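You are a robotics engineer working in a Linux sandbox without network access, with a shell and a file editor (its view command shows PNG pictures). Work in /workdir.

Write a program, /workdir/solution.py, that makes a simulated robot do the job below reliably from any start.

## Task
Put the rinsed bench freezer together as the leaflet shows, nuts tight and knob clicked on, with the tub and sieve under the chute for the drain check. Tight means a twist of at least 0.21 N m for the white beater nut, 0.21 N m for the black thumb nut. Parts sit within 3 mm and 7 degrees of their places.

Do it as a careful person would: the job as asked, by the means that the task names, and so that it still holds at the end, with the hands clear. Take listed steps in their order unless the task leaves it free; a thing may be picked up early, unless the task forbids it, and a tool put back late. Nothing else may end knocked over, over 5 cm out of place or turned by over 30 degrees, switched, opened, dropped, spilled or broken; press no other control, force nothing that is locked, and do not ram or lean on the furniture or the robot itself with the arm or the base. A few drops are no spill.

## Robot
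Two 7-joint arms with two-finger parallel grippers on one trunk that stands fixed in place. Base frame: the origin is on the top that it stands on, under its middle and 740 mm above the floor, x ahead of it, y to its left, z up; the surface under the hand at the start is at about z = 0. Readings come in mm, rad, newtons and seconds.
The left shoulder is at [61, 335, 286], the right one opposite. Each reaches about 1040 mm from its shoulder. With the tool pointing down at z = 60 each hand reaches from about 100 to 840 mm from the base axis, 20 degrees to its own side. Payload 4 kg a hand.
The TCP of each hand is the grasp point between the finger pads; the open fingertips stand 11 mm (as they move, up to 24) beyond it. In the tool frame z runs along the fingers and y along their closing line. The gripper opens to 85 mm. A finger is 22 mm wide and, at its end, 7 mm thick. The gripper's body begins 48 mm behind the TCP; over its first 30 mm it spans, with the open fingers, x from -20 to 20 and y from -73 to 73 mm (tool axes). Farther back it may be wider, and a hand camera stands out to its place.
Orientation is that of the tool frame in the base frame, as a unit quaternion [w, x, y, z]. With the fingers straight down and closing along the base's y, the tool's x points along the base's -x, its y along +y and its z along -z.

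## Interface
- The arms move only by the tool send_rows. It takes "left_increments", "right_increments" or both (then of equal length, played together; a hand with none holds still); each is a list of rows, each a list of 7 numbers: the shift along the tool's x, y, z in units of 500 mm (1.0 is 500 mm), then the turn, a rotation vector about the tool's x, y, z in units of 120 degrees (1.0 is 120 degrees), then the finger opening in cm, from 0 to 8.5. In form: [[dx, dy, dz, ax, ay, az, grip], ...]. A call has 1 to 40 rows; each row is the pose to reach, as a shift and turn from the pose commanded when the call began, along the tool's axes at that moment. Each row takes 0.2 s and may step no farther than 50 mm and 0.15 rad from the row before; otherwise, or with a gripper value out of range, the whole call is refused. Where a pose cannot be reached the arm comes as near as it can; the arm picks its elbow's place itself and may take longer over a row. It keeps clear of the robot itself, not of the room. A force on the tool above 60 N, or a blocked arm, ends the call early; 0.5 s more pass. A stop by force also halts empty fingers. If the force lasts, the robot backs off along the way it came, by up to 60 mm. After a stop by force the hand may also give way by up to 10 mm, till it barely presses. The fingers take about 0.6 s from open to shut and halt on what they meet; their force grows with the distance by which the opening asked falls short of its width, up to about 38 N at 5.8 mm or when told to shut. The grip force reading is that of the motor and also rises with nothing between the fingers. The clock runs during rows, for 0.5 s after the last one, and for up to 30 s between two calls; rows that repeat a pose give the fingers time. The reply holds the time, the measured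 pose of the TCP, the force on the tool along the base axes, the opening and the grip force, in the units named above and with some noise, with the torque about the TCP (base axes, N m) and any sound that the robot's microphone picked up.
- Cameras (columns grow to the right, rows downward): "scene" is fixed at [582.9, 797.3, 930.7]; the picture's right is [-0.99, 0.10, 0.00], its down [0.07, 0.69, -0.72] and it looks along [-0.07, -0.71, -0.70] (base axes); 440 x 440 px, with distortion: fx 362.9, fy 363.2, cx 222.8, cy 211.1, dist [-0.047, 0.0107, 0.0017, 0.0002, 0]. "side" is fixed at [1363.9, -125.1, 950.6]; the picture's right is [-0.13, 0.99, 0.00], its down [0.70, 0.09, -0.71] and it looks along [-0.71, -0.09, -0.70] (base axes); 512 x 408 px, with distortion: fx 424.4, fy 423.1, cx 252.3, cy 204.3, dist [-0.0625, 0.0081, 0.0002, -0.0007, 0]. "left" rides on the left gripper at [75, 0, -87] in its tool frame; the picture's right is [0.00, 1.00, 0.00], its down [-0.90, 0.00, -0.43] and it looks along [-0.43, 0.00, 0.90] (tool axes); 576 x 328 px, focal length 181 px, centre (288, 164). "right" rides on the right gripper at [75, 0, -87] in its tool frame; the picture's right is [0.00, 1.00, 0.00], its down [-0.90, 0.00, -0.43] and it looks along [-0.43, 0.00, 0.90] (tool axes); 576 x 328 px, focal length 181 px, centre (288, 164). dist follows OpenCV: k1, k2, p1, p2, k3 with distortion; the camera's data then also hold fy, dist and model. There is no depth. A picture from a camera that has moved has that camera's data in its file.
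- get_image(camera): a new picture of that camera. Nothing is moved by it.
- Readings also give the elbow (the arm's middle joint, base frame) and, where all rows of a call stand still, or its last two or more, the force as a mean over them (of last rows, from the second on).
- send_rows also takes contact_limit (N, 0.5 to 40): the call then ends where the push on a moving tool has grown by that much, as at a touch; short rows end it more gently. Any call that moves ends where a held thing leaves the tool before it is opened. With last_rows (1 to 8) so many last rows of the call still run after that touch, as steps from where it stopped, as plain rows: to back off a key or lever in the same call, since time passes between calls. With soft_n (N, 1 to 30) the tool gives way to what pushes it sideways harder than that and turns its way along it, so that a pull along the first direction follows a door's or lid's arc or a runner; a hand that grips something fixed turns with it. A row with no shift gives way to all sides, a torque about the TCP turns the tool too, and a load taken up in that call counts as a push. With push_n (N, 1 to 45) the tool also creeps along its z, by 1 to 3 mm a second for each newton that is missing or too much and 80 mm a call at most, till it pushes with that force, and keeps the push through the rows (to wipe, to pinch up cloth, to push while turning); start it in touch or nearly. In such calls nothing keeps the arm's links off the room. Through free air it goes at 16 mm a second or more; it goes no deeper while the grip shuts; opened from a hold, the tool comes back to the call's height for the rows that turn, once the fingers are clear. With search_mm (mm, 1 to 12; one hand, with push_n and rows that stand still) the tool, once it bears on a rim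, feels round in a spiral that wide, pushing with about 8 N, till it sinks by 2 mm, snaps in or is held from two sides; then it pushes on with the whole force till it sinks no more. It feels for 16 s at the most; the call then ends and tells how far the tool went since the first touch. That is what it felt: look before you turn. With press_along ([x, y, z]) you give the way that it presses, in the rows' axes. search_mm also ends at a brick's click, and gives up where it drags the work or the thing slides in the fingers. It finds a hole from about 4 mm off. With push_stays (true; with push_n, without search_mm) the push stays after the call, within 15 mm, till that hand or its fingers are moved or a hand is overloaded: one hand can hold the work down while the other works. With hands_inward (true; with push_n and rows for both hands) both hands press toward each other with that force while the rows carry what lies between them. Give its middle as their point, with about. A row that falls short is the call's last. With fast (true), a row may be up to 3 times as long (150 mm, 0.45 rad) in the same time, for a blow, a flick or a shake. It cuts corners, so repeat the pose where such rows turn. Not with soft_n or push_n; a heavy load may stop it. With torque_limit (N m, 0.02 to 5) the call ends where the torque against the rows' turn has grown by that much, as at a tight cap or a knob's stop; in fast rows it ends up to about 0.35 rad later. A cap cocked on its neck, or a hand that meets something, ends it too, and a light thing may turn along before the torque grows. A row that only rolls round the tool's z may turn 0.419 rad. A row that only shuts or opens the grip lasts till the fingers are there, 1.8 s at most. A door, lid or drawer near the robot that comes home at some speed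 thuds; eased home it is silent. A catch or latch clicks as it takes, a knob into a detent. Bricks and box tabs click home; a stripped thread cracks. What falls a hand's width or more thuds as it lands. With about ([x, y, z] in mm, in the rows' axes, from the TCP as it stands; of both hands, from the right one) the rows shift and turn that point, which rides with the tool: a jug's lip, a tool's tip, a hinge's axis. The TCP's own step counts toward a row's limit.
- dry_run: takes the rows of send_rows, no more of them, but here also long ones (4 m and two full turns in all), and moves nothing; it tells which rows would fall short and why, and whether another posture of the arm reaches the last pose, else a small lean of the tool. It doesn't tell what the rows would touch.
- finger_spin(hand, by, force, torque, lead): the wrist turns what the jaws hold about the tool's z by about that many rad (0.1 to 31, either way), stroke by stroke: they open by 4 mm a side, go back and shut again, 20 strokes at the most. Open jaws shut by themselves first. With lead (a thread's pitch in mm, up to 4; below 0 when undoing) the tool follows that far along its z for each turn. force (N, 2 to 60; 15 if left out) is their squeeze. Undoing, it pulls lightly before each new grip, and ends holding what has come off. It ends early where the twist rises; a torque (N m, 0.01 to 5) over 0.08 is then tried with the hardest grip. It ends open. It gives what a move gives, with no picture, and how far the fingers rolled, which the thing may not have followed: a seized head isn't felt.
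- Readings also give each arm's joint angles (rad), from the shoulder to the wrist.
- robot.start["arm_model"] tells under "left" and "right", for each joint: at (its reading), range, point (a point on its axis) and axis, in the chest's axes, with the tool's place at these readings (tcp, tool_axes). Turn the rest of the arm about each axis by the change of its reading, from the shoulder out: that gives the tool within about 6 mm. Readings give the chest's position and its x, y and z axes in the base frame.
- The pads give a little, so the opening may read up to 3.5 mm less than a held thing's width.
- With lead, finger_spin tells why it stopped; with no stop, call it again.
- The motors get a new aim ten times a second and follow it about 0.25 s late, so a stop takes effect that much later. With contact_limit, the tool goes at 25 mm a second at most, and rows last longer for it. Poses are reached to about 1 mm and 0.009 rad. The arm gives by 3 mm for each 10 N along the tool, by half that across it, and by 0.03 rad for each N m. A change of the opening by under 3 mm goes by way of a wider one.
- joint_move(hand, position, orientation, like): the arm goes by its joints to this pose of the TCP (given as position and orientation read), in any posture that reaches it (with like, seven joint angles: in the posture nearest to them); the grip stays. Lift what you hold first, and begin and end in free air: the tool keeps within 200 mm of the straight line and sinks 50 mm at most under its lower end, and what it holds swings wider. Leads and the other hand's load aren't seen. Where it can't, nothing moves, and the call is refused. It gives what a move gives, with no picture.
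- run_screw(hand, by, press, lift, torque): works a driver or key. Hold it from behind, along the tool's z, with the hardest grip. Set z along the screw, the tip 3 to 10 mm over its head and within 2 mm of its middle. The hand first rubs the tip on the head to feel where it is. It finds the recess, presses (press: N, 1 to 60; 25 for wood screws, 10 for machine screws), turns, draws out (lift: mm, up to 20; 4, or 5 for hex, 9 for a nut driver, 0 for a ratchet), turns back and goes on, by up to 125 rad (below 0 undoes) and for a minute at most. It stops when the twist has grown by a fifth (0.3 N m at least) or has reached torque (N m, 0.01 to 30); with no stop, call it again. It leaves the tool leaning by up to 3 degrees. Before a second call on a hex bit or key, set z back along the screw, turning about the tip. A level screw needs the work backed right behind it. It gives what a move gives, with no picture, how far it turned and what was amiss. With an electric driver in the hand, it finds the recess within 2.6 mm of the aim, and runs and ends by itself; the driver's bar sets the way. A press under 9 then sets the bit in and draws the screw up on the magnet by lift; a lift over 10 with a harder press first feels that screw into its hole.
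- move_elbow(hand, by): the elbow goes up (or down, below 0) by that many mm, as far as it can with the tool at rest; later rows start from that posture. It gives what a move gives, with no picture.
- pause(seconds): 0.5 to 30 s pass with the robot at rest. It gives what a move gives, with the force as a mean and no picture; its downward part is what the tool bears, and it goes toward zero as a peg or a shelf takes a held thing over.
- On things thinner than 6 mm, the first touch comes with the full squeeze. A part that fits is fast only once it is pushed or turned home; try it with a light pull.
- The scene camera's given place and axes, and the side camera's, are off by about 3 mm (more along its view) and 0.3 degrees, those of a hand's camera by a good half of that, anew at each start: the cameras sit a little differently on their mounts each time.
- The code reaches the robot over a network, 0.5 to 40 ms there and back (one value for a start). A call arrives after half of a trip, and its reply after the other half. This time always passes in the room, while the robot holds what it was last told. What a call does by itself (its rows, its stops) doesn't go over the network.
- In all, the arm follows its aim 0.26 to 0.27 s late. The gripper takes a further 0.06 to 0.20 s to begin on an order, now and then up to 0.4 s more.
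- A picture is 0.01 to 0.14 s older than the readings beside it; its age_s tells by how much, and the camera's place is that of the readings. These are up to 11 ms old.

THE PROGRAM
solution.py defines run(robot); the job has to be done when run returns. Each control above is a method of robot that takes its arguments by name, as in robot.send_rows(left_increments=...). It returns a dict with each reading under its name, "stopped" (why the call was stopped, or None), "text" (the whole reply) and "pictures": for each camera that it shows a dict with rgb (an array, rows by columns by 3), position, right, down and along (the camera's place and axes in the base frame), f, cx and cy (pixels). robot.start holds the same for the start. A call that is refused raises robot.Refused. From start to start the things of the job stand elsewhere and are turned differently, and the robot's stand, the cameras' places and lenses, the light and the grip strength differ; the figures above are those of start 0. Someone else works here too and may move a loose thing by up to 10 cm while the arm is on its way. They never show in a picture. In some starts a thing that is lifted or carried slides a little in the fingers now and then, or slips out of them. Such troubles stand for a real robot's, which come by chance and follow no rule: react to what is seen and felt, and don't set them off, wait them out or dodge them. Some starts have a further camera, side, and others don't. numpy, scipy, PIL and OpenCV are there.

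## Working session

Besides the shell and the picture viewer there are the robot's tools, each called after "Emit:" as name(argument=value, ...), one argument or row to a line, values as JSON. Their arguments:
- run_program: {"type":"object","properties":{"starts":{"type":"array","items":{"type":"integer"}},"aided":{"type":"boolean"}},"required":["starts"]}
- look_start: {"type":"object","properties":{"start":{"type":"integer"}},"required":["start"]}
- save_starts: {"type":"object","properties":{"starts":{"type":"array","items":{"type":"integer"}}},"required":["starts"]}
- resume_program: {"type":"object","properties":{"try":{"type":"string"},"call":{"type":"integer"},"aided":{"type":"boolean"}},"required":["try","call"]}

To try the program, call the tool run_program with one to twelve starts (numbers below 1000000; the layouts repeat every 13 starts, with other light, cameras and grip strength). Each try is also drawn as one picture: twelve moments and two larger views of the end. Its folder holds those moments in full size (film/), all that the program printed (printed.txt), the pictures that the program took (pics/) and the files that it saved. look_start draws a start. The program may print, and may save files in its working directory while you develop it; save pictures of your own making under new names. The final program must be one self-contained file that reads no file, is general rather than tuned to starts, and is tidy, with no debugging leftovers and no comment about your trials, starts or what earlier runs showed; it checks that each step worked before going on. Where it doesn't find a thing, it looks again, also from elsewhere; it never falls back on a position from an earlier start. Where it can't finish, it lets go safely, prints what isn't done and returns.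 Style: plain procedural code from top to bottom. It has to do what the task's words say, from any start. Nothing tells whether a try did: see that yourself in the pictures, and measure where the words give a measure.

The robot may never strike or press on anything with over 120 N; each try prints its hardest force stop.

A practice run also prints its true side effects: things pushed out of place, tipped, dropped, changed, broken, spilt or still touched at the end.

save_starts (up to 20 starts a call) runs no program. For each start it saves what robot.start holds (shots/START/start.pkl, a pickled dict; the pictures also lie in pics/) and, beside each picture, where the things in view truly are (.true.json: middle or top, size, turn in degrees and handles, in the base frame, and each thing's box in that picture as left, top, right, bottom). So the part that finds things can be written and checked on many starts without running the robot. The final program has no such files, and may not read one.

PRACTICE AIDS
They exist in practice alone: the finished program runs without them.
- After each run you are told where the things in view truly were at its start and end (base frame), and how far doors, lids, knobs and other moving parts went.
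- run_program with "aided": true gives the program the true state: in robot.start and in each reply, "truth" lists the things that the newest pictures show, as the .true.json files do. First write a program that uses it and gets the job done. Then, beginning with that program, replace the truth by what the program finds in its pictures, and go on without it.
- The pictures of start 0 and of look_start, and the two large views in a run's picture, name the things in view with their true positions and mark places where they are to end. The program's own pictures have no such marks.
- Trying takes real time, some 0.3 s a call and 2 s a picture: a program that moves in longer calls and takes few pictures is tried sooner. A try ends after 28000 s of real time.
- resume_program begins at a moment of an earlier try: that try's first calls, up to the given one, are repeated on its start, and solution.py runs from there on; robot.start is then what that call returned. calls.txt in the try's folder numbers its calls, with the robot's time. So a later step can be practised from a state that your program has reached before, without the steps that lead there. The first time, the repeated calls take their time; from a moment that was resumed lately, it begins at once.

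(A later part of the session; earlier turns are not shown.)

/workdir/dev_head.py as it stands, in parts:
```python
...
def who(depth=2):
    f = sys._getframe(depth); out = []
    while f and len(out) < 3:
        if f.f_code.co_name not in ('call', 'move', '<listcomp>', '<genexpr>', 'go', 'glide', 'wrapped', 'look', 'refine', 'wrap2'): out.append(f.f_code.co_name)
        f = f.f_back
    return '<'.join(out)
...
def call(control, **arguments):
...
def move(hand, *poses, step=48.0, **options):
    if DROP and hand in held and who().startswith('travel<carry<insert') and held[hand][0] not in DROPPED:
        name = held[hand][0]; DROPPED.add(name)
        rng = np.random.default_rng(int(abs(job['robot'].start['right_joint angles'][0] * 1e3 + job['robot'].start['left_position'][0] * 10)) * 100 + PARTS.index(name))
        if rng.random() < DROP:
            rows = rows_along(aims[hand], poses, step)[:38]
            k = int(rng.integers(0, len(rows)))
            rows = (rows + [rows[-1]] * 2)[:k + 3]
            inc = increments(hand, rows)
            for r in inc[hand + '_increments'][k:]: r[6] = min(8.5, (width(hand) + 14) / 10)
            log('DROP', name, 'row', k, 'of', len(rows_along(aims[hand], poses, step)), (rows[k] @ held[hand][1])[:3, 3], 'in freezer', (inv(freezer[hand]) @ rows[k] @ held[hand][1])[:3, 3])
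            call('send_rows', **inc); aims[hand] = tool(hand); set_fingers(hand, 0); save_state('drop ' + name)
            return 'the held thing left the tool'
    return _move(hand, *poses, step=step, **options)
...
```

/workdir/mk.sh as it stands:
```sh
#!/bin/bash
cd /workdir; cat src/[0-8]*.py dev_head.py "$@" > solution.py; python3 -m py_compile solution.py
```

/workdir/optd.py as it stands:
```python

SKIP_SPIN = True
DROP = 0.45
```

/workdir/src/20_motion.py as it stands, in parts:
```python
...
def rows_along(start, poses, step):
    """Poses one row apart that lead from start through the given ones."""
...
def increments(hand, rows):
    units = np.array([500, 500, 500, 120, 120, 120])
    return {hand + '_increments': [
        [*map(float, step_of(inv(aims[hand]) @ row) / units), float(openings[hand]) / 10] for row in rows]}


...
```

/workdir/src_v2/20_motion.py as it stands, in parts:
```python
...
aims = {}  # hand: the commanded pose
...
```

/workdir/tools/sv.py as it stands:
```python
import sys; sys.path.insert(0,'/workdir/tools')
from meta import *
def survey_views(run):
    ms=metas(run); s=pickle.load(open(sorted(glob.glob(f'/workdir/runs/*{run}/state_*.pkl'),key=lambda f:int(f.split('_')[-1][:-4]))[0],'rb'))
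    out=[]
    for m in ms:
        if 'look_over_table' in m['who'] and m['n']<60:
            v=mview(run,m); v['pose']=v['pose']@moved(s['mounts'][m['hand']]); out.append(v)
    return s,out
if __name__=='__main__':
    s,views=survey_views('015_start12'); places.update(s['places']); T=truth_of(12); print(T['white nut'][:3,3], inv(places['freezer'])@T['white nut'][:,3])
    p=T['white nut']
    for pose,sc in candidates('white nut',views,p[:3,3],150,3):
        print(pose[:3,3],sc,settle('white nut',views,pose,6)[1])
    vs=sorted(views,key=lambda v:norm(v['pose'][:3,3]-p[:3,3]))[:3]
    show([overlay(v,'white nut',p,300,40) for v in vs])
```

```bash
cd /workdir && cat src/40_plan.py src/50_survey.py
```

```text
# ---------------------------------------------------------------- grips and where the parts go

# kind: its grips, each as width between the pads, greatest lean of the hand, x, y, height of the
# fingertips, height of the middle of the gripped band, directions of the camera's side
GRIPS = {
    'gasket': [(8, 0, 72.9, 0, 4, 7, (90, 270))],
    'seal': [(23.5, 0, 0, 0, 3, 7.5, (0,))],
    'beater': [(26.8, 20, 0, 0, 32, 42, (0, 180))],
    'scraper': [(12, 30, -4, 0, 48, 57, (0, 180))],
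    'white nut': [(27.4, 0, 0, 0, 4, 11, (0,))],
    'lid': [(42, 20, 0, 34.6, 8.5, 15.5, (0, 180))],
    'black nut': [(27.6, 0, 0, 0, 4, 11, (0,))],
    'hopper': [(57, 30, 0, 0, 32, 45, (0,))],
    'guard': [(11.5, 10, 0, 0, 9, 16, (0,))],
    'cover': [(17, 20, 0, 0, 10.5, 18, (0,))],
    'gate': [(12, 20, 0, 0, 77, 82, (0, 180))],
    'knob': [(26.5, 20, 0, 0, 5, 13, (0,))],
    'pan': [(3, 20, 50.7, 0, 10.5, 15, (90, 270)), (3, 20, 0, 60.6, 10.5, 15, (0, 180))],
    'tub': [(5, 20, 42.5, 0, 36, 45, (90, 270))],
    'sieve': [(13.6, 30, 66, 0, 22, 31.5, (0, 180))],
    'chute': [(46, 40, 0, -4, 10, 19, (90, 270))],
}
# Further grips that only serve to bring a thing out into the open.
SPARE_GRIPS = {
    'seal': [(23.5, 40, 0, 0, 2, 8, (0,))],
    'white nut': [(27.4, 40, 0, 0, 2, 11, (0,))],
    'lid': [(42, 30, 0, 34.6, 8.5, 15.5, (45, 90, 135, 225, 270, 315))],
    'black nut': [(27.6, 40, 0, 0, 2, 11, (0,))],
    'guard': [(11.5, 40, 0, 0, 7, 16, (0,))],
    'cover': [(17, 40, 0, 0, 9.5, 19, (0,))],
    'knob': [(26.5, 40, 0, 0, 3, 13, (0,))],
    'sieve': [(13.5, 20, 42 * np.cos(np.radians(turn)), 42 * np.sin(np.radians(turn)), 23, 29.7,
               (turn + 90, turn - 90)) for turn in range(60, 301, 20)],
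}
# kind: its grip when it lies toppled, as width between the pads, x and z on the thing, and the
# height of the fingers' lowest corner over the table
RIGHTING_GRIPS = {
    'scraper': (16.6, -4, 56, 1), 'gate': (41, 0, 82, 1), 'seal': (23.5, 0, 17.5, 1.5), 'white nut': (27.4, 0, 18, 3),
    'black nut': (27.6, 0, 18, 3), 'knob': (26.5, 0, 19, 3), 'hopper': (57, 0, 48, 16)}
TUB_TAPER = 9.0
# kind: its seats in the freezer's frame, how far over the seat it may first meet a rim, and how far
# over the seat it may be let go
SEATS = {
    'gasket': ([at(z=168)], 9, 6),
    'seal': ([at(z=95)], 67, 5),
    'beater': ([at(z=98, yaw=90)], 64, 4),
    'scraper': ([at(0, 48.3, 101.5, 90), at(0, -48.3, 101.5, -90)], 37, 4),
    'white nut': ([at(z=155.5)], 6.5, 4),
    'lid': ([at(z=178, yaw=90)], 22, 4),
    'black nut': ([at(19.7, -91, 190.5), at(19.7, 91, 190.5)], 10, 4),
    'hopper': ([at(-35, 0, 186)], 16, 4),
    'guard': ([at(-35, 0, 218)], 26, 4),
    'cover': ([at(-35, 0, 238)], 6, 3.5),
    'gate': ([at(113.4, 0, 90, 90)], 60, 4),
    'knob': ([at(113.4, 0, 178)], 12, 4),
    'pan': ([at(192, 0, 4)], 8, 3),
    'tub': ([at(192, 0, 8)], 6, 3.5),
    'sieve': ([at(192, 0, 35, 90)], 26, 4),
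    'chute': ([at(147.5, 0, 71, 90)], 18, 4),
}
SLOT_DEPTH = 21.0  # of the rack's slots


def grips_of(name, spare):
    """Each way to hold a thing that stands: what it costs, its width, and the tool's pose in the thing's frame."""
    spots = [(0, spot) for spot in GRIPS[kind_of(name)]]
    spots += [(1, spot) for spot in SPARE_GRIPS.get(kind_of(name), []) if spare]
    found = []
    for cost, (across, most, x, y, low, middle, yaws) in spots:
        for lean in range(-most, most + 1, 5 if kind_of(name) == 'scraper' else 10):
            beyond = (middle - low - 11 * abs(np.sin(np.radians(lean)))) / np.cos(np.radians(lean))
            leaned = DOWN @ moved([0, 0, 0, 0, lean, 0]) @ at(z=beyond - tip_of(across))
            wall = moved([x, y, middle, 0, TUB_TAPER * (name == 'tub'), 0])
            found += [(cost + abs(lean) / 10, across, wall @ at(yaw=yaw) @ leaned) for yaw in yaws]
    return sorted(found, key=lambda grip: grip[0])


def righting_grips(name, leans):
    """The same for a thing that lies toppled; the fingers close along the axis that it fell about."""
    across, x, z, low = RIGHTING_GRIPS[kind_of(name)]
    found = []
    for rest in rests_of(name):
        for yaw in (90, 270):
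            for lean in leans:
                pose = at(*apply(rest, [x, 0, z])[:2], low, yaw) @ DOWN @ moved([0, 0, 0, 0, lean, 0])
                pose = pose @ at(11 * np.sign(pose[2, 0].round(3)), 0, -tip_of(across))
                found.append((abs(abs(lean) - 42) / 15, across, inv(rest) @ pose))
    return sorted(found, key=lambda grip: grip[0])


def likenesses(name, pose):
    """The poses in which a thing lies just the same."""
    return [pose @ at(yaw=yaw) for yaw in range(0, 360, PERIODS.get(kind_of(name), 15))]


def awkwardness(hand, pose, rise):
    """How hard it is for the arm to hold the tool in a pose and higher by rise; 99 if it can't."""
    stretch = strain(hand, wrist_of(pose) + [[0, 0, 0], [0, 0, rise]]).max()
    if stretch > 0 or tilt_of(pose @ DOWN) > 60:
        return 99.0
    twist, bend, last = plain_posture(hand, pose)[4:] * (1 if hand == 'right' else [1, 1, -1])
    roll = roll_of(hand, pose)
    roll = max(abs(roll), abs(roll + wrap(last - roll)))
    crowded = crowding(hand, pose)[0]
    if abs(twist) > 100 or bend > 110 or roll > 163 or crowded > 0:
        return 99.0
    failures = sum(hand == tried and np.all(np.less(gap(pose, there), (200, 25))) for tried, there in barred)
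    return ((roll / 120) ** 2 + max(0, roll - 145) / 6 + (twist / 80) ** 2 + max(0, stretch + 15) / 20
            + max(0, crowded + 35) / 10 + 15 * failures)


def best_stance(hand, name, poses, grip, choices, rise, bound):
    """The cheapest way for the hand to come down by rise to a grip on the thing in one of the poses.

    Returns the cost, the thing's pose and one of the choices of opening; the pose is None if none will do.
    """
    others = {other: pose for other, pose in obstacles().items() if other != name}
    best = bound, None, None
    for cost, pose in sorted(((awkwardness(hand, pose @ grip, rise), pose) for pose in poses), key=lambda o: o[0]):
        for opening in choices:
            base = cost + (choices[0] - opening) / 12
            if base >= best[0]:
                break
            points = apply(pose @ grip, hull_points(hand_shape(opening), 7))
            path = np.vstack([points + [0, 0, lift] for lift in np.linspace(0, rise, 4)])
            room = clearance(path, others) if points[:, 2].min() > 0.5 else 0
            total = base + max(0, 10 - room) ** 2 / 15
            if room > 0.5 and total < best[0] and clearance(path, {name: pose}) > 0.5:
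                best = total, pose, opening
    return best


def plan_transfer(name, source, goals, grips, rise, hands=HANDS):
    """The hand, grip and stances that best bring a thing to one of that hand's goals, or None."""
    best, plan = 50.0, None
    for awkward, across, grip in grips:
        for hand in hands:
            cost = awkward + 0.3 * (hand == 'left')
            if cost >= best:
                continue
            extra, start, opening = best_stance(
                hand, name, likenesses(name, source), grip, (min(OPEN, across + 22), across + 11), 35, best - cost)
            if start is None:
                continue
            ends = [pose for goal in goals[hand] for pose in likenesses(name, goal)]
            more, end, parting = best_stance(
                hand, name, ends, grip, (across + 9, across + 6), rise, best - cost - extra)
            if end is not None:
                best = cost + extra + more
                plan = {'name': name, 'hand': hand, 'grip': grip, 'across': across, 'start': start,
                        'opening': opening, 'end': end, 'parting': parting, 'cost': best}
    return plan


def plan_fitting(name, source):
    """A plan that brings a standing part from the source to a free seat, or None."""
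    seats, rim, slack = SEATS[kind_of(name)]
    seats = [seat for seat in seats if not any(np.allclose(seat, plan['seat']) for plan in fitted.values())]
    goals = {hand: [freezer[hand] @ raised(seat, slack) for seat in seats] for hand in HANDS}
    plan = plan_transfer(name, source, goals, grips_of(name, False), rim + 7 - slack)
    if plan:
        plan['end'] = raised(plan['end'], -slack)
        plan['seat'] = min(seats, key=lambda seat: gap(freezer[plan['hand']] @ seat, plan['end'])[0])
    return plan


def free_spots(name, pose):
    """Bare places on the table with room for a thing that lies like this, the nearest first."""
    near = crown(name, pose)[:2]
    room = norm(apply(pose, hull_points(shape_of(name), 6))[:, :2] - near, axis=1).max() + 20
    spots = job['bare'][(job['bare'][:, 3] > room) & (job['bare'][:, 0] > 100), :3]
    for other, place in places.items():
        if other != name:
            tall = shape_of(other)[:, 7].max() > 120
            spots = spots[side_distance(shape_of(other), apply(inv(place), spots)).min(1) > room + 30 * tall]
    spots = spots[np.argsort(norm(spots[:, :2] - near, axis=1))]
    while len(spots):
        yield spots[0]
        spots = spots[norm(spots - spots[0], axis=1) > 70]


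def plan_righting(name, source):
    """A plan that stands a toppled part up again, in the rack or on the table, or None."""
    if kind_of(name) in IN_RACK:
        goals = free_slots(name, places['rack']) if 'rack' in places else []
    else:
        goals = [at(*spot) for spot in islice(free_spots(name, source), 5)]
    grips = righting_grips(name, (-50, -42, -34, 34, 42, 50))
    return plan_transfer(name, source, dict.fromkeys(HANDS, goals), grips, 35)


def plan_onward(name, source):
    return plan_righting(name, source) if toppled(source) else plan_fitting(name, source)


def plan_aside(name):
    """A plan that puts a part, as it lies, on a bare place from which it can be taken further, or None."""
    source, plans = places[name], []
    grips = righting_grips(name, (-20, 0, 20)) if toppled(source) else grips_of(name, True)
    round_part = kind_of(name) not in PERIODS and not toppled(source)
    for spot in islice(free_spots(name, source), 25):
        for turn in (0,) if round_part else (0, 45, -45, 90, -90, 135, -135, 180):
            goal = put_at(name, source, spot, turn)
            onward = plan_onward(name, goal)
            plan = onward and plan_transfer(name, source, dict.fromkeys(HANDS, [goal]), grips, 35)
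            if plan:
                plans.append((plan['cost'] + onward['cost'] + gap(source, goal)[0] / 200, plan))
        if len(plans) > 5:
            break
    return min(plans, key=lambda option: option[0])[1] if plans else None


def lying_on(name):
    """The loose parts that would be lifted along with this one."""
    points = apply(places[name], hull_points(shape_of(name), 4))
    path = np.vstack([points + [0, 0, lift] for lift in (6, 15, 30)])
    return [other for other in loose() if other in places and other != name
            and clearance(path, {other: places[other]}) < 0]


# ---------------------------------------------------------------- the first look round

freezer = {}  # hand: the freezer's pose as that hand measures it
doubts = []  # points round which the table is not as it was thought to be
LOOKOUTS = [(-20, -430), (170, -450), (200, -210), (-20, -210), (260, 0),
            (170, 450), (-60, 450), (-60, 220), (-230, 130), (190, 210)]  # camera places, freezer's frame


def overhead(hand, point, height=330.0):
    """A pose that holds the camera as nearly over a point as the arm allows."""
    head = heading(hand, point)
    radius = np.clip(norm(point[:2] - shoulder(hand)[:2]) - 60, 260, 640)
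    return within_reach(hand, at(*shoulder(hand)[:2], height, head) @ at(radius) @ DOWN)


def hand_for(point):
    """The arm that is best placed to work over a point."""
    return min(HANDS, key=lambda hand: abs(norm(point[:2] - shoulder(hand)[:2]) - 400))


def find_freezer(views):
    fits = [refine('freezer', views, pose, [20, 20, 0, 0, 0, 6]) + (score,)
            for pose, score in candidates('freezer', views, (400, 0), 550, 3)]
    pose, quality, score = max(fits, key=lambda fit: fit[1] + fit[2] / 3)
    return pose if quality > 0.4 and score > 0.9 else None


def look_over_table(hand, shift=0):
    """Views of the part of the table that this hand is best placed for."""
    views = []
    for point in apply(places['freezer'], np.c_[np.add(LOOKOUTS, shift), np.zeros(len(LOOKOUTS))]):
        if hand_for(point) == hand:
            travel(hand, overhead(hand, point))
            views.append(look(hand))
    return views


def measure_freezer(hand, views):
    """Measures the freezer from close by, and with that corrects the hand's camera and these views."""
    pose, close = places['freezer'], []
    for roll in (-100, 0, 100):
        yaw = heading(hand, pose[:3, 3]) + roll
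        travel(hand, within_reach(hand, at(*pose[:2, 3], 250, yaw) @ at(-45) @ DOWN))
        close.append(look(hand))
    freezer[hand] = refine('freezer', close, pose, [12, 12, 0, 0, 0, 3])[0]
    for _ in range(2):
        freezer[hand], step, quality = calibrate(close + views, freezer[hand])
        mounts[hand] = step_of(moved(mounts[hand]) @ moved(step))
        for view in close + views:
            view['pose'] = view['pose'] @ moved(step)
    if quality < 0.3:
        raise Stuck(f"the {hand} hand's camera does not show the freezer as it should be")
    places['freezer'] = freezer['right']


def map_table(views, fallen=()):
    """Finds all that is still loose, and notes for each spot how much table there is round it."""
    centre = places['freezer'][:3, 3]
    places.update(take_stock(['leaflet', 'rack'] + loose(), views, centre, 700, fallen))
    rows, columns = np.mgrid[:140, :140]
    spots = np.dstack([centre[0] - 700 + 10 * columns, centre[1] - 700 + 10 * rows, 0 * rows])
    table = plan_view(views, 'green', 0, spots[0, 0, :2], 140, 10) > 0.7
    for name in set(loose()) & set(places):
        rim = (apply(places[name], hull_points(shape_of(name), 6)) - spots[0, 0])[:, :2] / 10
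        hull = cv2.convexHull(rim.round().astype(np.int32))
        table |= cv2.dilate(cv2.fillConvexPoly(np.uint8(0 * rows), hull, 1), np.ones((5, 5), np.uint8)) > 0
    room = 10 * cv2.distanceTransform(np.uint8(table), cv2.DIST_L2, 5)
    job['bare'] = np.c_[spots[table], room[table]]


def survey():
    """Finds the freezer, calibrates both hand cameras on it and finds the parts."""
    for hand in HANDS:
        aims[hand], openings[hand], mounts[hand] = tool(hand), OPEN, np.zeros(6)
    places['stand'] = at()
    views = [hand_view(camera, picture) if camera in HANDS else view_of(camera, picture)
             for camera, picture in job['pictures'].items()]
    for hand, side in zip(HANDS, (-1, 1)):
        straighten(hand, at(*shoulder(hand)[:2] + [380, side * 150], 360, side * 20) @ DOWN)
        views.append(look(hand))
    pose = find_freezer(views)
    for hand, x, y in (('right', 400, -200), ('left', 400, 100), ('right', 500, -550), ('left', 500, 500)):
        if pose is None:
            travel(hand, overhead(hand, np.array([x, y]), 400))
            views += [look(hand), view_of('scene', call('get_image', camera='scene')['pictures']['scene'])]
            pose = find_freezer(views)
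    if pose is None:
        raise Stuck('the freezer is not to be seen')
    places['freezer'] = pose
    table = []
    for hand in HANDS:
        views = look_over_table(hand)
        measure_freezer(hand, views)
        table += views
    map_table(table)


def look_round(point):
    """Views of the table round a point, from three sides."""
    hand, views = hand_for(point), []
    for turn in (0, 120, 240):
        travel(hand, overhead(hand, apply(at(*point[:2], 0, heading(hand, point) + turn), [90, 0, 0]), 270))
        views.append(look(hand))
    return views


def things_round(point):
    """The loose things near a point; the rack and what stands in it count as one."""
    return [name for name in ['rack'] + loose() if name in places
            and norm(places['rack' if in_slot(name, places[name]) else name][:2, 3] - point[:2]) < 200]


def review(name):
    """Looks over the table between a part and the freezer for things that are no longer where they were."""
    hand = hand_for(places['freezer'][:3, 3])
    travel(hand, overhead(hand, (places[name] + places['freezer'])[:3, 3] / 2))
    view = look(hand)
    for other, pose in places.items():
        if other in ['rack'] + loose() and norm(pose[:2, 3] - view['pose'][:2, 3]) < 350:
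            if len(edges_seen(view, other, pose)) > 20 and settle(other, [view], pose, 3)[1] < 0.2:
                doubts.append(pose[:3, 3])


def seek(name):
    """Looks again wherever something was amiss, and then over the whole table if this part is still missing."""
    while doubts:
        near = doubts.pop()
        lost = [other for other in loose() if other not in places]
        places.update(take_stock(lost + things_round(near), look_round(near), near, 300, lost))
    for shift in (0, 70):
        if name not in places:
            map_table([view for hand in HANDS for view in look_over_table(hand, shift)], [name])
    if name not in places:
        raise Stuck(f'the {name} is not to be seen')
```

```bash
cd /workdir && cat src/60_handle.py src/70_run.py
```

```text
# ---------------------------------------------------------------- picking up and putting down


def check_hold(hand):
    if hand in held and width(hand) < max(job['gripped'] - 2.5, job['gripped'] / 2):
        doubts.append(load_pose(hand)[:3, 3])
        raise Trouble(f'the {held.pop(hand)[0]} has slipped out of the fingers')


def lose(name, why):
    doubts.append(places.pop(name)[:3, 3])
    raise Trouble(why)


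def load_pose(hand):
    return tool(hand) @ held[hand][1]


def glide(hand, pose, limit, step=48.0):
    """Moves gently to the pose. Returns whether the hand met something on the way."""
    aims[hand] = tool(hand)
    ended = move(hand, pose, step=step, contact_limit=limit)
    check_hold(hand)
    if ended == 'out of reach':
        fall_short(hand, pose)
    return ended is not None


def arrive(hand, pose, limit=6):
    """Glides to a pose where nothing should be in the way. Returns whether the hand got there."""
    for _ in range(2):
        if gap(tool(hand), pose)[0] < 1 or not glide(hand, pose, limit):
            return True
    return gap(tool(hand), pose)[0] < 2.5


def rise(hand, height):
    glide(hand, raised(tool(hand), height), 10)


def vantage(hand, stance, point):
    """A pose, turned like the stance, from which the hand's camera sees the point from close by."""
    points = body_points(hand)
    for depth in (135, 160, 185, 210):
        for aside in (75, 50, 25, 0):
            pose = stance.copy()
            pose[:3, 3] += point - apply(stance, [aside, 0, CAMERA[2] + depth])
            pose = within_reach(hand, pose)
            room = min(apply(pose, points)[:, 2].min(), clearance(apply(pose, points), obstacles()))
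            if room > 12 and awkwardness(hand, pose, 0) < 15:
                return pose
    return within_reach(hand, raised(stance, 100))


def look_closely(hand, stance, point):
    pose = vantage(hand, stance, point)
    travel(hand, pose)
    if not arrive(hand, pose):
        doubts.append(pose[:3, 3])
        raise Trouble(f'the {hand} hand met something on its way down')
    return look(hand)


def locate(plan):
    """The part's pose as seen from close by."""
    name, pose, play = plan['name'], plan['start'], 8
    views = [look_closely(plan['hand'], pose @ plan['grip'], crown(name, pose))]
    if in_slot(name, pose):
        rack, quality = settle('rack', views, places['rack'], play)
        if quality < 0.3 or gap(rack, places['rack'])[0] > play:
            lose(name, 'the rack is not where it was')
        pose, play = rack @ inv(places['rack']) @ pose, 2.5
    found, quality = settle(name, views, pose, play)
    if quality < 0.35 or gap(found, pose)[0] > 2 + play:
        lose(name, f'the {name} is not where it was')
    return found


def draw_out(hand):
    """Draws the held part, level with the table, away from under the freezer's body."""
    name = held[hand][0]
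    part = apply(load_pose(hand), hull_points(shape_of(name), 6))
    others = {other: pose for other, pose in places.items() if other != 'freezer'}

    def room(shift):
        return side_distance(SHAPES['freezer'][:1], apply(inv(freezer[hand]), part + shift)).min()

    if part[:, 2].min() < 5 and room(0) < 4:
        points = apply(tool(hand), body_points(hand))
        shifts = [apply(at(yaw=turn), [length, 0, 1]) for length in range(5, 70, 5) for turn in range(0, 360, 15)]
        shift = min((shift for shift in shifts if room(shift) > 8),
                    key=lambda shift: norm(shift) - 4 * min(4, clearance(points + shift, others)))
        arrive(hand, at(*shift) @ tool(hand))
        return shift * [1, 1, 0]
    return np.zeros(3)


def pick_up(plan):
    """Looks at the part from close by, grips it and lifts it clear."""
    name, hand, grip = plan['name'], plan['hand'], plan['grip']
    job['plan'], openings[hand] = plan, plan['opening']
    make_room(hand, plan['end'])
    places[name] = pose = locate(plan)
    travel(hand, pose @ grip)
    if not arrive(hand, pose @ grip):
        lose(name, f'the fingers met something on their way to the {name}')
    set_fingers(hand, 0)
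    if abs(width(hand) - plan['across']) > min(3, plan['across'] / 2):
        lose(name, f'the fingers did not shut on the {name} as they should')
    miss = inv(tool(hand)) @ places.pop(name) @ grip
    miss[1, 3] = 0
    held[hand], job['gripped'] = (name, miss @ inv(grip)), width(hand)
    plan['start'] = at(*draw_out(hand)) @ pose
    if not arrive(hand, raised(tool(hand), 14 + SLOT_DEPTH * in_slot(name, pose)), 12):
        arrive(hand, plan['start'] @ grip)
        let_go(hand, plan['opening'])
        lose(name, f'the {name} does not come up freely')


def sight(hand):
    """Looks how the held part lies in the fingers, where it may have slid or swung."""
    name, grip = held[hand]
    view, pads = look(hand), tool(hand) @ at(z=15)
    fits = [refine(name, [view], load_pose(hand), [2, 0.7, 0.7, 0.3, 0.3, 1], pads)]
    for swing in (0, -12, 12):
        start = pads @ moved([0, 0, 0, 0, swing, 0]) @ inv(pads) @ load_pose(hand)
        pose, quality = refine(name, [view], start, [4, 0.7, 7, 1, 8, 1], pads)
        fits.append((pose, quality - 0.1))
    pose, quality = max(fits, key=lambda fit: fit[1])
    if quality > 0.3 and radius_of(shape_of(name)) > 40:
        held[hand] = name, inv(tool(hand)) @ pose


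def carry(hand, pose):
    """Takes the held part to a pose in free air, most gently where it begins and ends."""
    name, grip = held[hand]
    first, *poses = low_route(hand, pose @ inv(grip))
    if not arrive(hand, first):
        doubts.append(first[:3, 3])
        raise Trouble(f'the {name} met something on its way up')
    ended = move(hand, *poses)
    check_hold(hand)
    if ended == 'out of reach':
        travel(hand, poses[-1])
    elif ended:
        doubts.append(load_pose(hand)[:3, 3])
        raise Trouble(f'the {name} was stopped on its way: {ended}')
    sight(hand)
    if not arrive(hand, pose @ inv(held[hand][1])):
        doubts.append(pose[:3, 3])
        raise Trouble(f'the {name} met something on its way down')


def press(hand, force, **options):
    """Pushes straight down with this force."""
    call('send_rows', **increments(hand, [aims[hand]] * (2 if options else 8)), push_n=force,
         press_along=[*map(float, -aims[hand][2, :3])], **options)
    aims[hand] = tool(hand)
    check_hold(hand)


def insert(hand, seat, rim, slack):
    """Lowers the held part into a seat, feeling for the way where it bears on a rim."""
    name = held[hand][0]
    # A long or wide part would swing in the fingers if it were dragged over the rim.
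    delicate = name in ('gate', 'lid')
    steps = np.array([0, 1, -1, 2, -2] if delicate else [0, 2, -2]) * 0.8
    nudges = sorted(((x, y) for x in steps for y in steps), key=norm)

    def go(nudge, height, limit=5, step=48.0):
        return glide(hand, seat @ at(*nudge, height) @ inv(held[hand][1]), limit, step)

    def short():
        return load_pose(hand)[2, 3] - seat[2, 3]

    # The chute has to pass in under the knob.
    carry(hand, seat @ at(0, -22 * (name == 'chute'), rim + 7))
    clear = rim + 5
    for nudge in nudges[:25 if delicate else 5]:
        go(nudge, clear)
        if not go(nudge, rim - 4, 3, 0.9 if delicate else 2):
            go(nudge, -6)
        for _ in range(2):
            if short() > slack and (short() < rim - 3 or not delicate):
                press(hand, 8, search_mm=3)
                if short() > slack:
                    glide(hand, raised(tool(hand), -short() - 6), 5)
        if short() <= slack and norm(load_pose(hand)[:2, 3] - seat[:2, 3]) < 4:
            return
        clear = max(clear, short() + 3)
        rise(hand, clear - short())
    raise Trouble(f'the {name} does not go in')


def let_go(hand, opening):
    """Opens the fingers and takes them straight up."""
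    places[held[hand][0]] = load_pose(hand)
    del held[hand]
    set_fingers(hand, opening)
    rise(hand, 20)


def set_down(plan, pose):
    """Stands the held part on the table or in the rack."""
    name, hand = plan['name'], plan['hand']
    if in_slot(name, pose):
        insert(hand, pose, SLOT_DEPTH, 4)
    else:
        carry(hand, raised(pose, 12))
        glide(hand, raised(pose, -8) @ inv(held[hand][1]), 4, 2)
    let_go(hand, plan['across'] + 6)
    places[name] = at(*places[name][:2, 3] - pose[:2, 3]) @ pose


def shift(name, plan):
    """Takes a part to another place on the table or into the rack."""
    if plan is None:
        raise Stuck(f'no grip gets the {name} out from where it lies')
    pick_up(plan)
    set_down(plan, plan['end'])


def recover():
    """After a step went wrong: puts down what is held and takes the fingers out of harm's way."""
    plan = job['plan']
    name, hand, start = plan['name'], plan['hand'], plan['start']
    aims.update({hand: tool(hand) for hand in HANDS})
    for pose in [start] + [put_at(name, start, spot) for spot in islice(free_spots(name, start), 3)]:
        try:
            check_hold(hand)
            if hand in held:
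                return set_down(plan, pose)
        except Trouble as trouble:
            print(f'Also: {trouble}')
    if hand in held:
        move(hand, raised(aims[hand], -load_pose(hand)[2, 3]), contact_limit=4)
        doubts.append(load_pose(hand)[:3, 3])
        del held[hand]
    set_fingers(hand, max(width(hand), plan['across']) + 8)
    move(hand, within_reach(hand, raised(aims[hand], 30)), contact_limit=10)


# ---------------------------------------------------------------- fitting

TWIST = 0.3  # N m, to which the nuts are tightened
PITCH = 1.0  # of their threads


def press_gasket(hand):
    """Presses the gasket down round the neck with the shut fingers."""
    openings[hand] = 0
    for turn in (30, 150, 270):
        point = apply(freezer[hand] @ at(yaw=turn), [73, 0, 178 + tip_of(0)])
        pose = at(*point, heading(hand, point)) @ DOWN
        travel(hand, raised(pose, 14))
        glide(hand, raised(pose, -5), 8)
        if tool(hand)[2, 3] - point[2] > 2.5:
            press(hand, 8, search_mm=3)
        rise(hand, 12)


def spin(plan, turns):
    """Turns the nut between the fingers by so many turns at most. Returns its turns and whether it is tight."""
    hand, way, done, tight = plan['hand'], np.sign(turns), 0.0, False
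    for _ in range(8):
        if not tight and abs(turns - done) > 0.1:
            reply = call('finger_spin', hand=hand, by=float(np.clip(2 * np.pi * (turns - done), -31, 31)), force=25,
                         torque=TWIST if way > 0 else 2 * TWIST, lead=float(way * PITCH))
            done += way * abs(reply['fingers rolled']) / (2 * np.pi)
            tight = 'twist' in (reply['stopped'] or '')
    aims[hand], openings[hand] = tool(hand), width(hand)
    places[plan['name']] = plan['end'] = raised(plan['end'], -done * PITCH)
    return done, tight


def screw_on(plan, turns):
    """Starts the held nut on its thread and runs it down; one that binds at once is backed off again."""
    del held[plan['hand']]
    for _ in range(3):
        done, tight = spin(plan, turns)
        if not tight or done > 3:
            return rise(plan['hand'], 20)
        spin(plan, -done - 0.3)
    raise Stuck(f"the {plan['name']} binds on its thread")


def tighten(*names):
    """Grips these nuts anew, one after the other, till none of them turns any further."""
    for _ in range(4):
        turned = 0
        for name in names:
            plan = fitted[name]
            hand, stance = plan['hand'], plan['end'] @ plan['grip']
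            openings[hand] = plan['across'] + 12
            travel(hand, stance)
            done, tight = spin(plan, 5) if arrive(hand, stance) else (0, False)
            rise(hand, 20)
            turned += done if tight else 1
        if turned < 0.15:
            return
    raise Stuck(f"the {' and the '.join(names)} did not get tight")


def inspect(plan):
    """Looks whether the part sits in its seat."""
    name, hand, seat = plan['name'], plan['hand'], plan['end']
    move(hand, within_reach(hand, raised(aims[hand], max(30, SEATS[kind_of(name)][1] - 10))))
    spread = np.array([3, 3, 2, 1.5, 1.5, 3 * (kind_of(name) in PERIODS)])
    views = [look(hand)]
    pose, quality = refine(name, views, seat, spread)
    if quality < 0.35 or norm(pose[:2, 3] - seat[:2, 3]) > 3:
        views.append(look_closely(hand, seat @ plan['grip'], crown(name, seat)))
        pose, quality = max((refine(name, views, seat, spread * wide) for wide in (1, 4)), key=lambda fit: fit[1])
    if quality < 0.3:
        take_stock([name], look_round(seat[:3, 3]), seat[:3, 3], 400, [name])
        if name in places:
            raise Trouble(f'the {name} has fallen off')
    elif norm(pose[:2, 3] - seat[:2, 3]) > 3.5:
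        places[name] = pose
        raise Trouble(f'the {name} sits beside its place')
    places[name], fitted[name] = seat, plan


def install(plan):
    """Fetches a part that can be taken straight to its seat, and makes it fast there."""
    name, hand = plan['name'], plan['hand']
    pick_up(plan)
    job['heard'] = ''
    insert(hand, plan['end'], *SEATS[kind_of(name)][1:])
    if name == 'knob' and 'snap' not in job['heard']:
        press(hand, 20)
    if 'nut' in name:
        # The first of the lid's nuts stays loose till the second is on, so that the lid lies level.
        screw_on(plan, 4.5 if name == 'black nut 1' else 9)
    else:
        let_go(hand, plan['parting'])
    if name == 'gasket':
        press_gasket(hand)
    inspect(plan)


def fit(name):
    """Gets a part into its seat; whatever goes wrong, it looks again and begins anew."""
    barred.clear()
    for attempt in range(14):
        try:
            if attempt == 0 and name in places:
                review(name)
            seek(name)
            above = lying_on(name)
            plan = None if above else plan_onward(name, places[name])
            if plan is None:
                first = (above + [name])[0]
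                shift(first, plan_aside(first))
            elif toppled(places[name]):
                shift(name, plan)
            else:
                return install(plan)
        except Trouble as trouble:
            print(f'Trying again: {trouble}')
            if 'plan' in job:
                recover()
    raise Stuck(f'the {name} could not be fitted')


# ---------------------------------------------------------------- the job

def run(robot):
    job.update(robot.start, robot=robot)
    try:
        survey()
        for name in PARTS:
            fit(name)
            if name == 'white nut':
                tighten(name)
            elif name == 'black nut 2':
                tighten('black nut 1', name)
        print('The freezer is put together.')
    except (Trouble, Stuck) as trouble:
        print(f'Stopped: {trouble}. Not done:', ', '.join(loose()))
    for hand in HANDS:
        try:
            park(hand)
        except Trouble as trouble:
            print(f'Also: {trouble}')
```

```bash
cd /workdir && python3 - <<'E'
s=open('dev_head.py').read()
s=s.replace("who().startswith('travel<carry<insert')","who().startswith('carry<insert<install')")
s=s.replace("""            rows = rows_along(aims[hand], poses, step)[:38]
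            k = int(rng.integers(0, len(rows)))
            rows = (rows + [rows[-1]] * 2)[:k + 3]
""","""            rows = rows_along(aims[hand], poses, step)
            k = int(rng.integers(0, len(rows)))
            while k > 36:
                call('send_rows', **increments(hand, rows[:30])); aims[hand] = rows[29]; rows = rows[30:]; k -= 30
            rows = (rows + [rows[-1]] * 2)[:k + 3]
""")
open('dev_head.py','w').write(s)
E
./mk.sh optd.py && cat tools/lr.py && cat tools/remap.py | head -50 && cat tools/drops.py && python3 tools/lr.py 024_start33; nproc
```

```text
import sys; sys.path.insert(0,'/workdir/tools')
from meta import *
import lib
# draws the low routes of a whole job, planned offline
def load_state(run,first=True):
    d=glob.glob(f'/workdir/runs/*{run}')[-1]; n=int(d.split('start')[1])
    job.update(pickle.load(open(f'/workdir/shots/{n%13}/start.pkl','rb')))
    f=sorted(glob.glob(d+'/state_*.pkl'),key=lambda f:int(f.split('_')[-1][:-4]))[0] if first is True else f'{d}/state_{first}.pkl'
    s=pickle.load(open(f,'rb')); doubts[:]=s.pop('doubts',[])
    for k,v in s.items():
        if k!='job': getattr(lib,k).clear()
        getattr(lib,k).update(v)
if __name__=='__main__':
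    load_state(sys.argv[1]); ims=[]
    for name in PARTS:
        for o in lying_on(name): places[o]=plan_aside(o)['end']
        p=plan_fitting(name,places[name])
        if p is None: places[name]=plan_aside(name)['end']; p=plan_fitting(name,places[name])
        h=p['hand']; start=places.pop(name); held.clear(); held[h]=name,inv(p['grip']); job[h+'_width']=p['across']
        aims[h]=raised(p['start']@p['grip'],14+21*in_slot(name,start))
        goal=p['end']@at(0,-22*(name=='chute'),SEATS[kind_of(name)][1]+7)@p['grip']
        t=time.time(); R=low_route(h,goal); t=time.time()-t
        rows=rows_along(R[0],R[1:],48); L=np.array([(r@held[h][1])[:3,3] for r in rows]); B=body_points(h)
        fine=rows_along(R[0],R[1:],5)
        print(f"{name:12s} {t:.1f}s rows {len(rows)} in {gap(aims[h],R[0])[0]:.0f} out {gap(goal,R[-1])[0]:.0f} clear {min(clearance(apply(r,B),obstacles()) for r in fine):.0f} strain {max(strain(h,wrist_of(r)) for r in rows):.0f} z",L[::3,2].round().astype(int).tolist())
        corner=places['freezer'][:2,3]-[400,560]; g=relief(corner,(100,140)); im=np.dstack([np.uint8(np.where(g>0,90+g.clip(0,250)*.6,30))]*3); im=cv2.resize(im,None,fx=2.3,fy=2.3,interpolation=cv2.INTER_NEAREST)
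        for q in L: cv2.circle(im,tuple(((q[:2]-corner)[::-1]/8*2.3+1).astype(int).tolist()),2,(int(min(255,q[2]*1.3)),int(255-min(255,q[2]*1.3)),0),-1)
        cv2.putText(im,name,(4,14),0,0.5,(255,255,0)); ims.append(im)
        places[name]=p['end']; fitted[name]=p
    show(ims,4)
import sys; sys.path.insert(0,'/workdir/tools')
import lib
from sv import *
def desc(p): return 'NONE' if p is None else f"{p['hand'][0]}{tilt_of(p['grip']@DOWN):.0f} c{p['cost']:.0f}"
rec={}
_fl,_fr=lib.find_loose,lib.find_racked
def fl(name,*a):
    r=_fl(name,*a); rec[name]=sorted(r,key=lambda f:-2*f[1]-f[2]); return r
def fr(name,*a):
    r=_fr(name,*a); rec[name]=sorted(r,key=lambda f:-2*f[1]-f[2]); return r
lib.find_loose,lib.find_racked=fl,fr
for d in sys.argv[1:]:
    n=int(d.split('start')[1]); job.update(pickle.load(open(f'/workdir/shots/{n%13}/start.pkl','rb')))
    s,views=survey_views(d); places.clear(); fitted.clear(); tints.clear(); freezer.update(s['freezer']); places.update({k:s['places'][k] for k in ('stand','freezer')}); rec.clear()
    map_table(views); T=truth_of(n%13)
    bad=[k for k in PARTS if k not in places or 'black' not in k and min((norm(places[k][:2,3]-T[o][:2,3]) for o in T if kind_of(o)==kind_of(k)),default=0)>6]
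    weak=sorted((round(r[0][1]+r[0][2],2),round(r[0][1],2),k) for k,r in rec.items() if r)[:3]
    out=[]
    for name in PARTS:
        if name not in places: continue
        t=time.time(); s=name+':'
        for o in lying_on(name):
            p=plan_aside(o); s+=f' [{o} aside {desc(p)} {p and p["end"][:2,3].round()}]'; places[o]=p['end']
        p=plan_fitting(name,places[name])
        if p is None:
            p=plan_aside(name); s+=f' [aside {desc(p)} {p and p["end"][:2,3].round()}]'
            if p: places[name]=p['end']; p=plan_fitting(name,places[name])
        if p is None or '[' in s or p['cost']>7 or time.time()-t>3: out.append(s+desc(p)+(f' ({time.time()-t:.0f}s)' if time.time()-t>2 else ''))
        if p: places[name]=p['end']; fitted[name]=p
    print('==',d,'bad',bad,'weak',[(float(a),float(b),c) for a,b,c in weak],' | '.join(out),flush=True)
import re,glob,sys,numpy as np
rows=[]
for f in sorted(glob.glob(f'/workdir/runs/{sys.argv[1]}/log.txt')):
    run=f.split('start')[1][:2].strip('/'); L=open(f).read().split('\n')
    for i,l in enumerate(L):
        m=re.match(r'\[(\d+) \d+s\] DROP (.*?) row (\d+) of (\d+) \[(.*?)\] in freezer \[(.*?)\]',l)
        if not m: continue
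        name=m[2]; p=np.array(m[5].split(),float); fz=np.array(m[6].split(),float)
        t=next((x for x in L[i:] if f'TRUTH {name} ' in x),''); T=eval(t.split(name,1)[1]) if t else []
        T=min(T,key=lambda t:np.hypot(*(np.array(t[0])-p)[:2]),default=None)
        end=next((x for x in L[i:] if re.search(rf'STATE \d+ {name}$|STUCK',x)),'?')
        k=L.index(end) if end!='?' else len(L)
        tries=sum('Trying' in x for x in L[i:k])-1
        res='ok' if 'STATE' in end else 'unseen' if 'seen' in end else 'nogrip' if 'no grip' in end else 'FAIL'
        rows.append((name.rstrip(' 12'),f"{run}@{m[1]} fz{fz.round().astype(int).tolist()} "+(f"flew {np.hypot(*(np.array(T[0])-p)[:2]):.0f} z{T[0][2]:.0f} t{T[1]}" if T else '-')+f" {res}{tries or ''}"))
last=None
for n,r in sorted(rows): print((n+':\n' if n!=last else '')+'   '+r); last=n
gasket       0.1s rows 23 in 24 out 35 clear 14 strain -9 z [14, 92, 167, 183, 190, 190, 190, 190]
seal         0.1s rows 23 in 0 out 23 clear 14 strain -106 z [14, 14, 41, 123, 182, 192, 192, 192]
beater       0.2s rows 43 in 1 out 23 clear 14 strain -72 z [14, 14, 14, 14, 14, 14, 14, 21, 44, 112, 172, 204, 204, 192, 192]
scraper 1    0.2s rows 52 in 0 out 47 clear 14 strain -99 z [43, 22, 14, 14, 14, 14, 14, 14, 14, 14, 14, 21, 32, 122, 182, 192, 192, 192]
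scraper 2    0.1s rows 35 in 1 out 47 clear 14 strain -101 z [43, 22, 14, 14, 14, 32, 122, 182, 192, 192, 192, 192]
white nut    0.1s rows 33 in 5 out 23 clear 14 strain -107 z [18, 14, 14, 14, 14, 28, 72, 152, 182, 192, 192]
lid          0.1s rows 39 in 4 out 8 clear 14 strain -57 z [14, 14, 14, 14, 14, 38, 92, 182, 214, 214, 214, 214, 214]
black nut 1  0.1s rows 35 in 4 out 7 clear 14 strain -85 z [14, 14, 21, 37, 14, 14, 14, 14, 72, 150, 214, 214]
black nut 2  0.1s rows 41 in 6 out 7 clear 14 strain -49 z [14, 14, 14, 14, 14, 14, 42, 136, 182, 198, 198, 198, 214, 214]
hopper       0.1s rows 25 in 3 out 6 clear 14 strain -51 z [14, 14, 31, 86, 154, 183, 198, 215, 215]
guard        0.1s rows 37 in 4 out 7 clear 14 strain -61 z [14, 14, 14, 14, 14, 14, 14, 82, 152, 183, 228, 258, 258]
cover        0.1s rows 43 in 6 out 7 clear 14 strain -42 z [14, 14, 14, 14, 14, 14, 14, 14, 65, 119, 182, 183, 228, 258, 258]
gate         0.2s rows 46 in 1 out 11 clear 14 strain -126 z [43, 22, 14, 14, 14, 14, 14, 14, 14, 14, 14, 21, 29, 84, 163, 163]
knob         0.1s rows 36 in 4 out 7 clear 14 strain -12 z [14, 14, 14, 14, 14, 14, 71, 135, 182, 198, 198, 204]
pan          0.1s rows 25 in 5 out 24 clear 14 strain -122 z [14, 14, 14, 14, 15, 19, 19, 19, 19]
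tub          0.1s rows 28 in 3 out 19 clear 14 strain -63 z [14, 14, 14, 14, 14, 14, 38, 38, 38, 38]
sieve        0.1s rows 31 in 19 out 16 clear 14 strain -99 z [14, 14, 14, 14, 14, 14, 14, 47, 75, 75, 75]
chute        0.1s rows 31 in 1 out 14 clear 14 strain -13 z [14, 14, 14, 14, 14, 14, 14, 27, 80, 84, 96]
2
```

View /workdir/view/m.png

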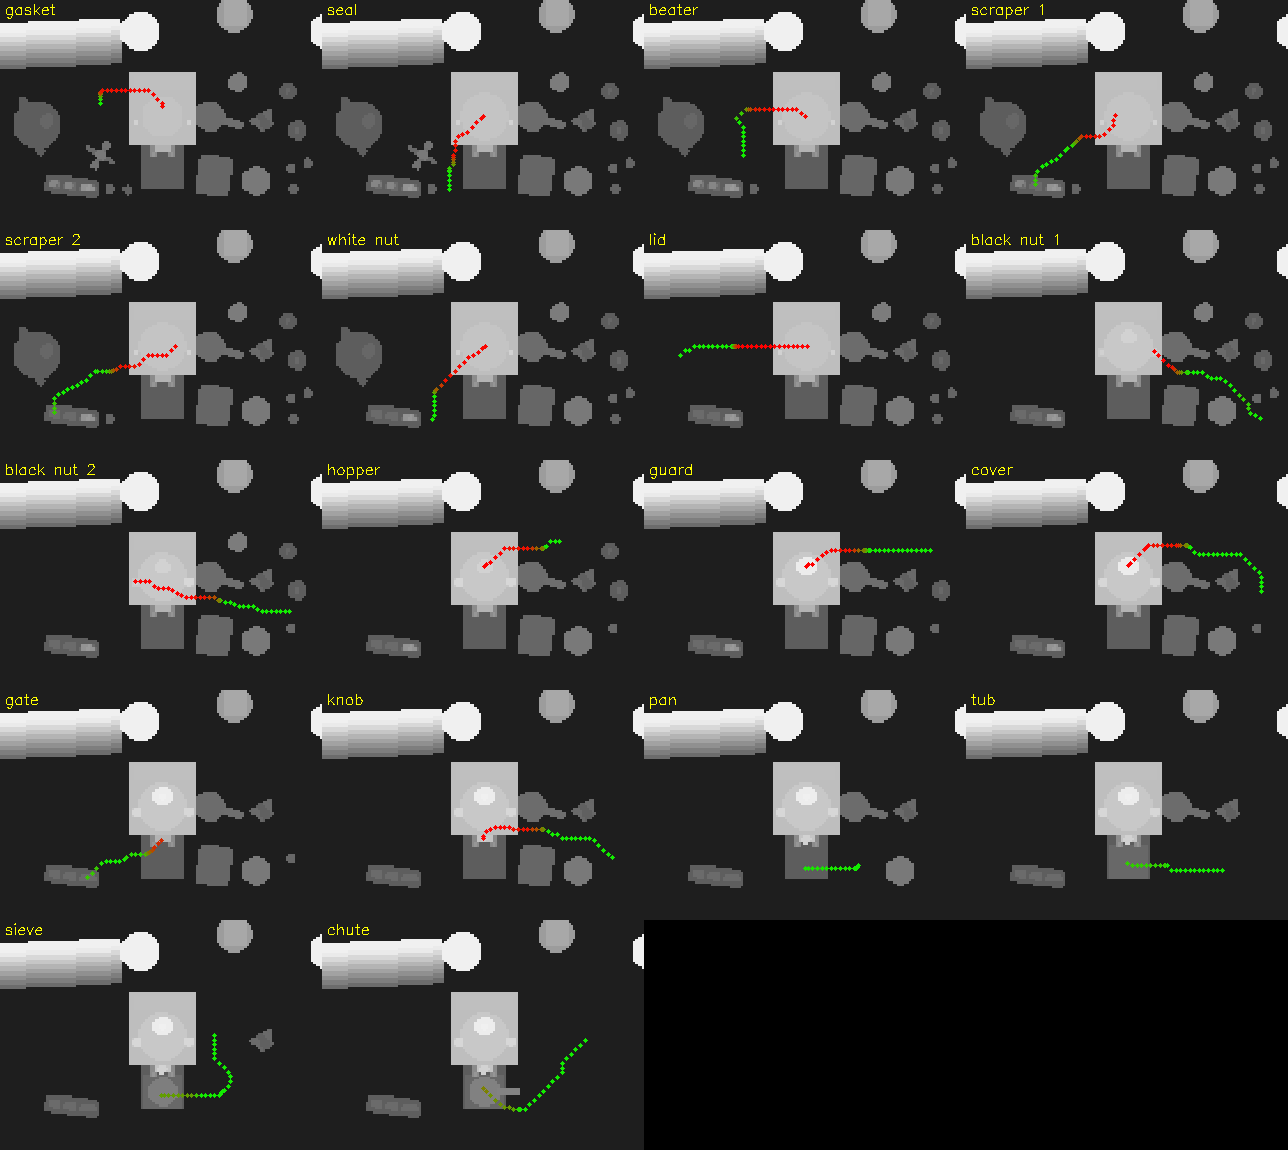

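```bash
cd /workdir && (timeout 280 python3 tools/remap.py 024_start33 024_start36 > /tmp/a.txt 2>&1 & timeout 280 python3 tools/remap.py 024_start39 024_start42 > /tmp/b.txt 2>&1; wait; cat /tmp/a.txt /tmp/b.txt)
```

```text
== 024_start33 bad [] weak [(2.37, 0.8, 'hopper'), (2.39, 0.74, 'lid'), (2.44, 0.67, 'scraper 2')] black nut 2: [aside l0 c0 [476. 200.]]r0 c0
== 024_start36 bad [] weak [(1.98, 0.64, 'black nut 2'), (2.23, 0.86, 'gasket'), (2.4, 0.7, 'scraper 2')] black nut 2: [aside l0 c0 [615.   1.]]r0 c0
== 024_start39 bad [] weak [(2.25, 0.69, 'black nut 2'), (2.34, 0.71, 'black nut 1'), (2.36, 0.75, 'knob')] black nut 1: [aside l30 c4 [183. 167.]]r0 c0 (3s)
== 024_start42 bad [] weak [(2.18, 0.69, 'beater'), (2.27, 0.6, 'gate'), (2.31, 0.56, 'scraper 2')] gasket: [beater aside r0 c0 [ 545. -810.]]r0 c5 | sieve: [aside r0 c1 [319.  -0.]]r0 c1 (7s)
```

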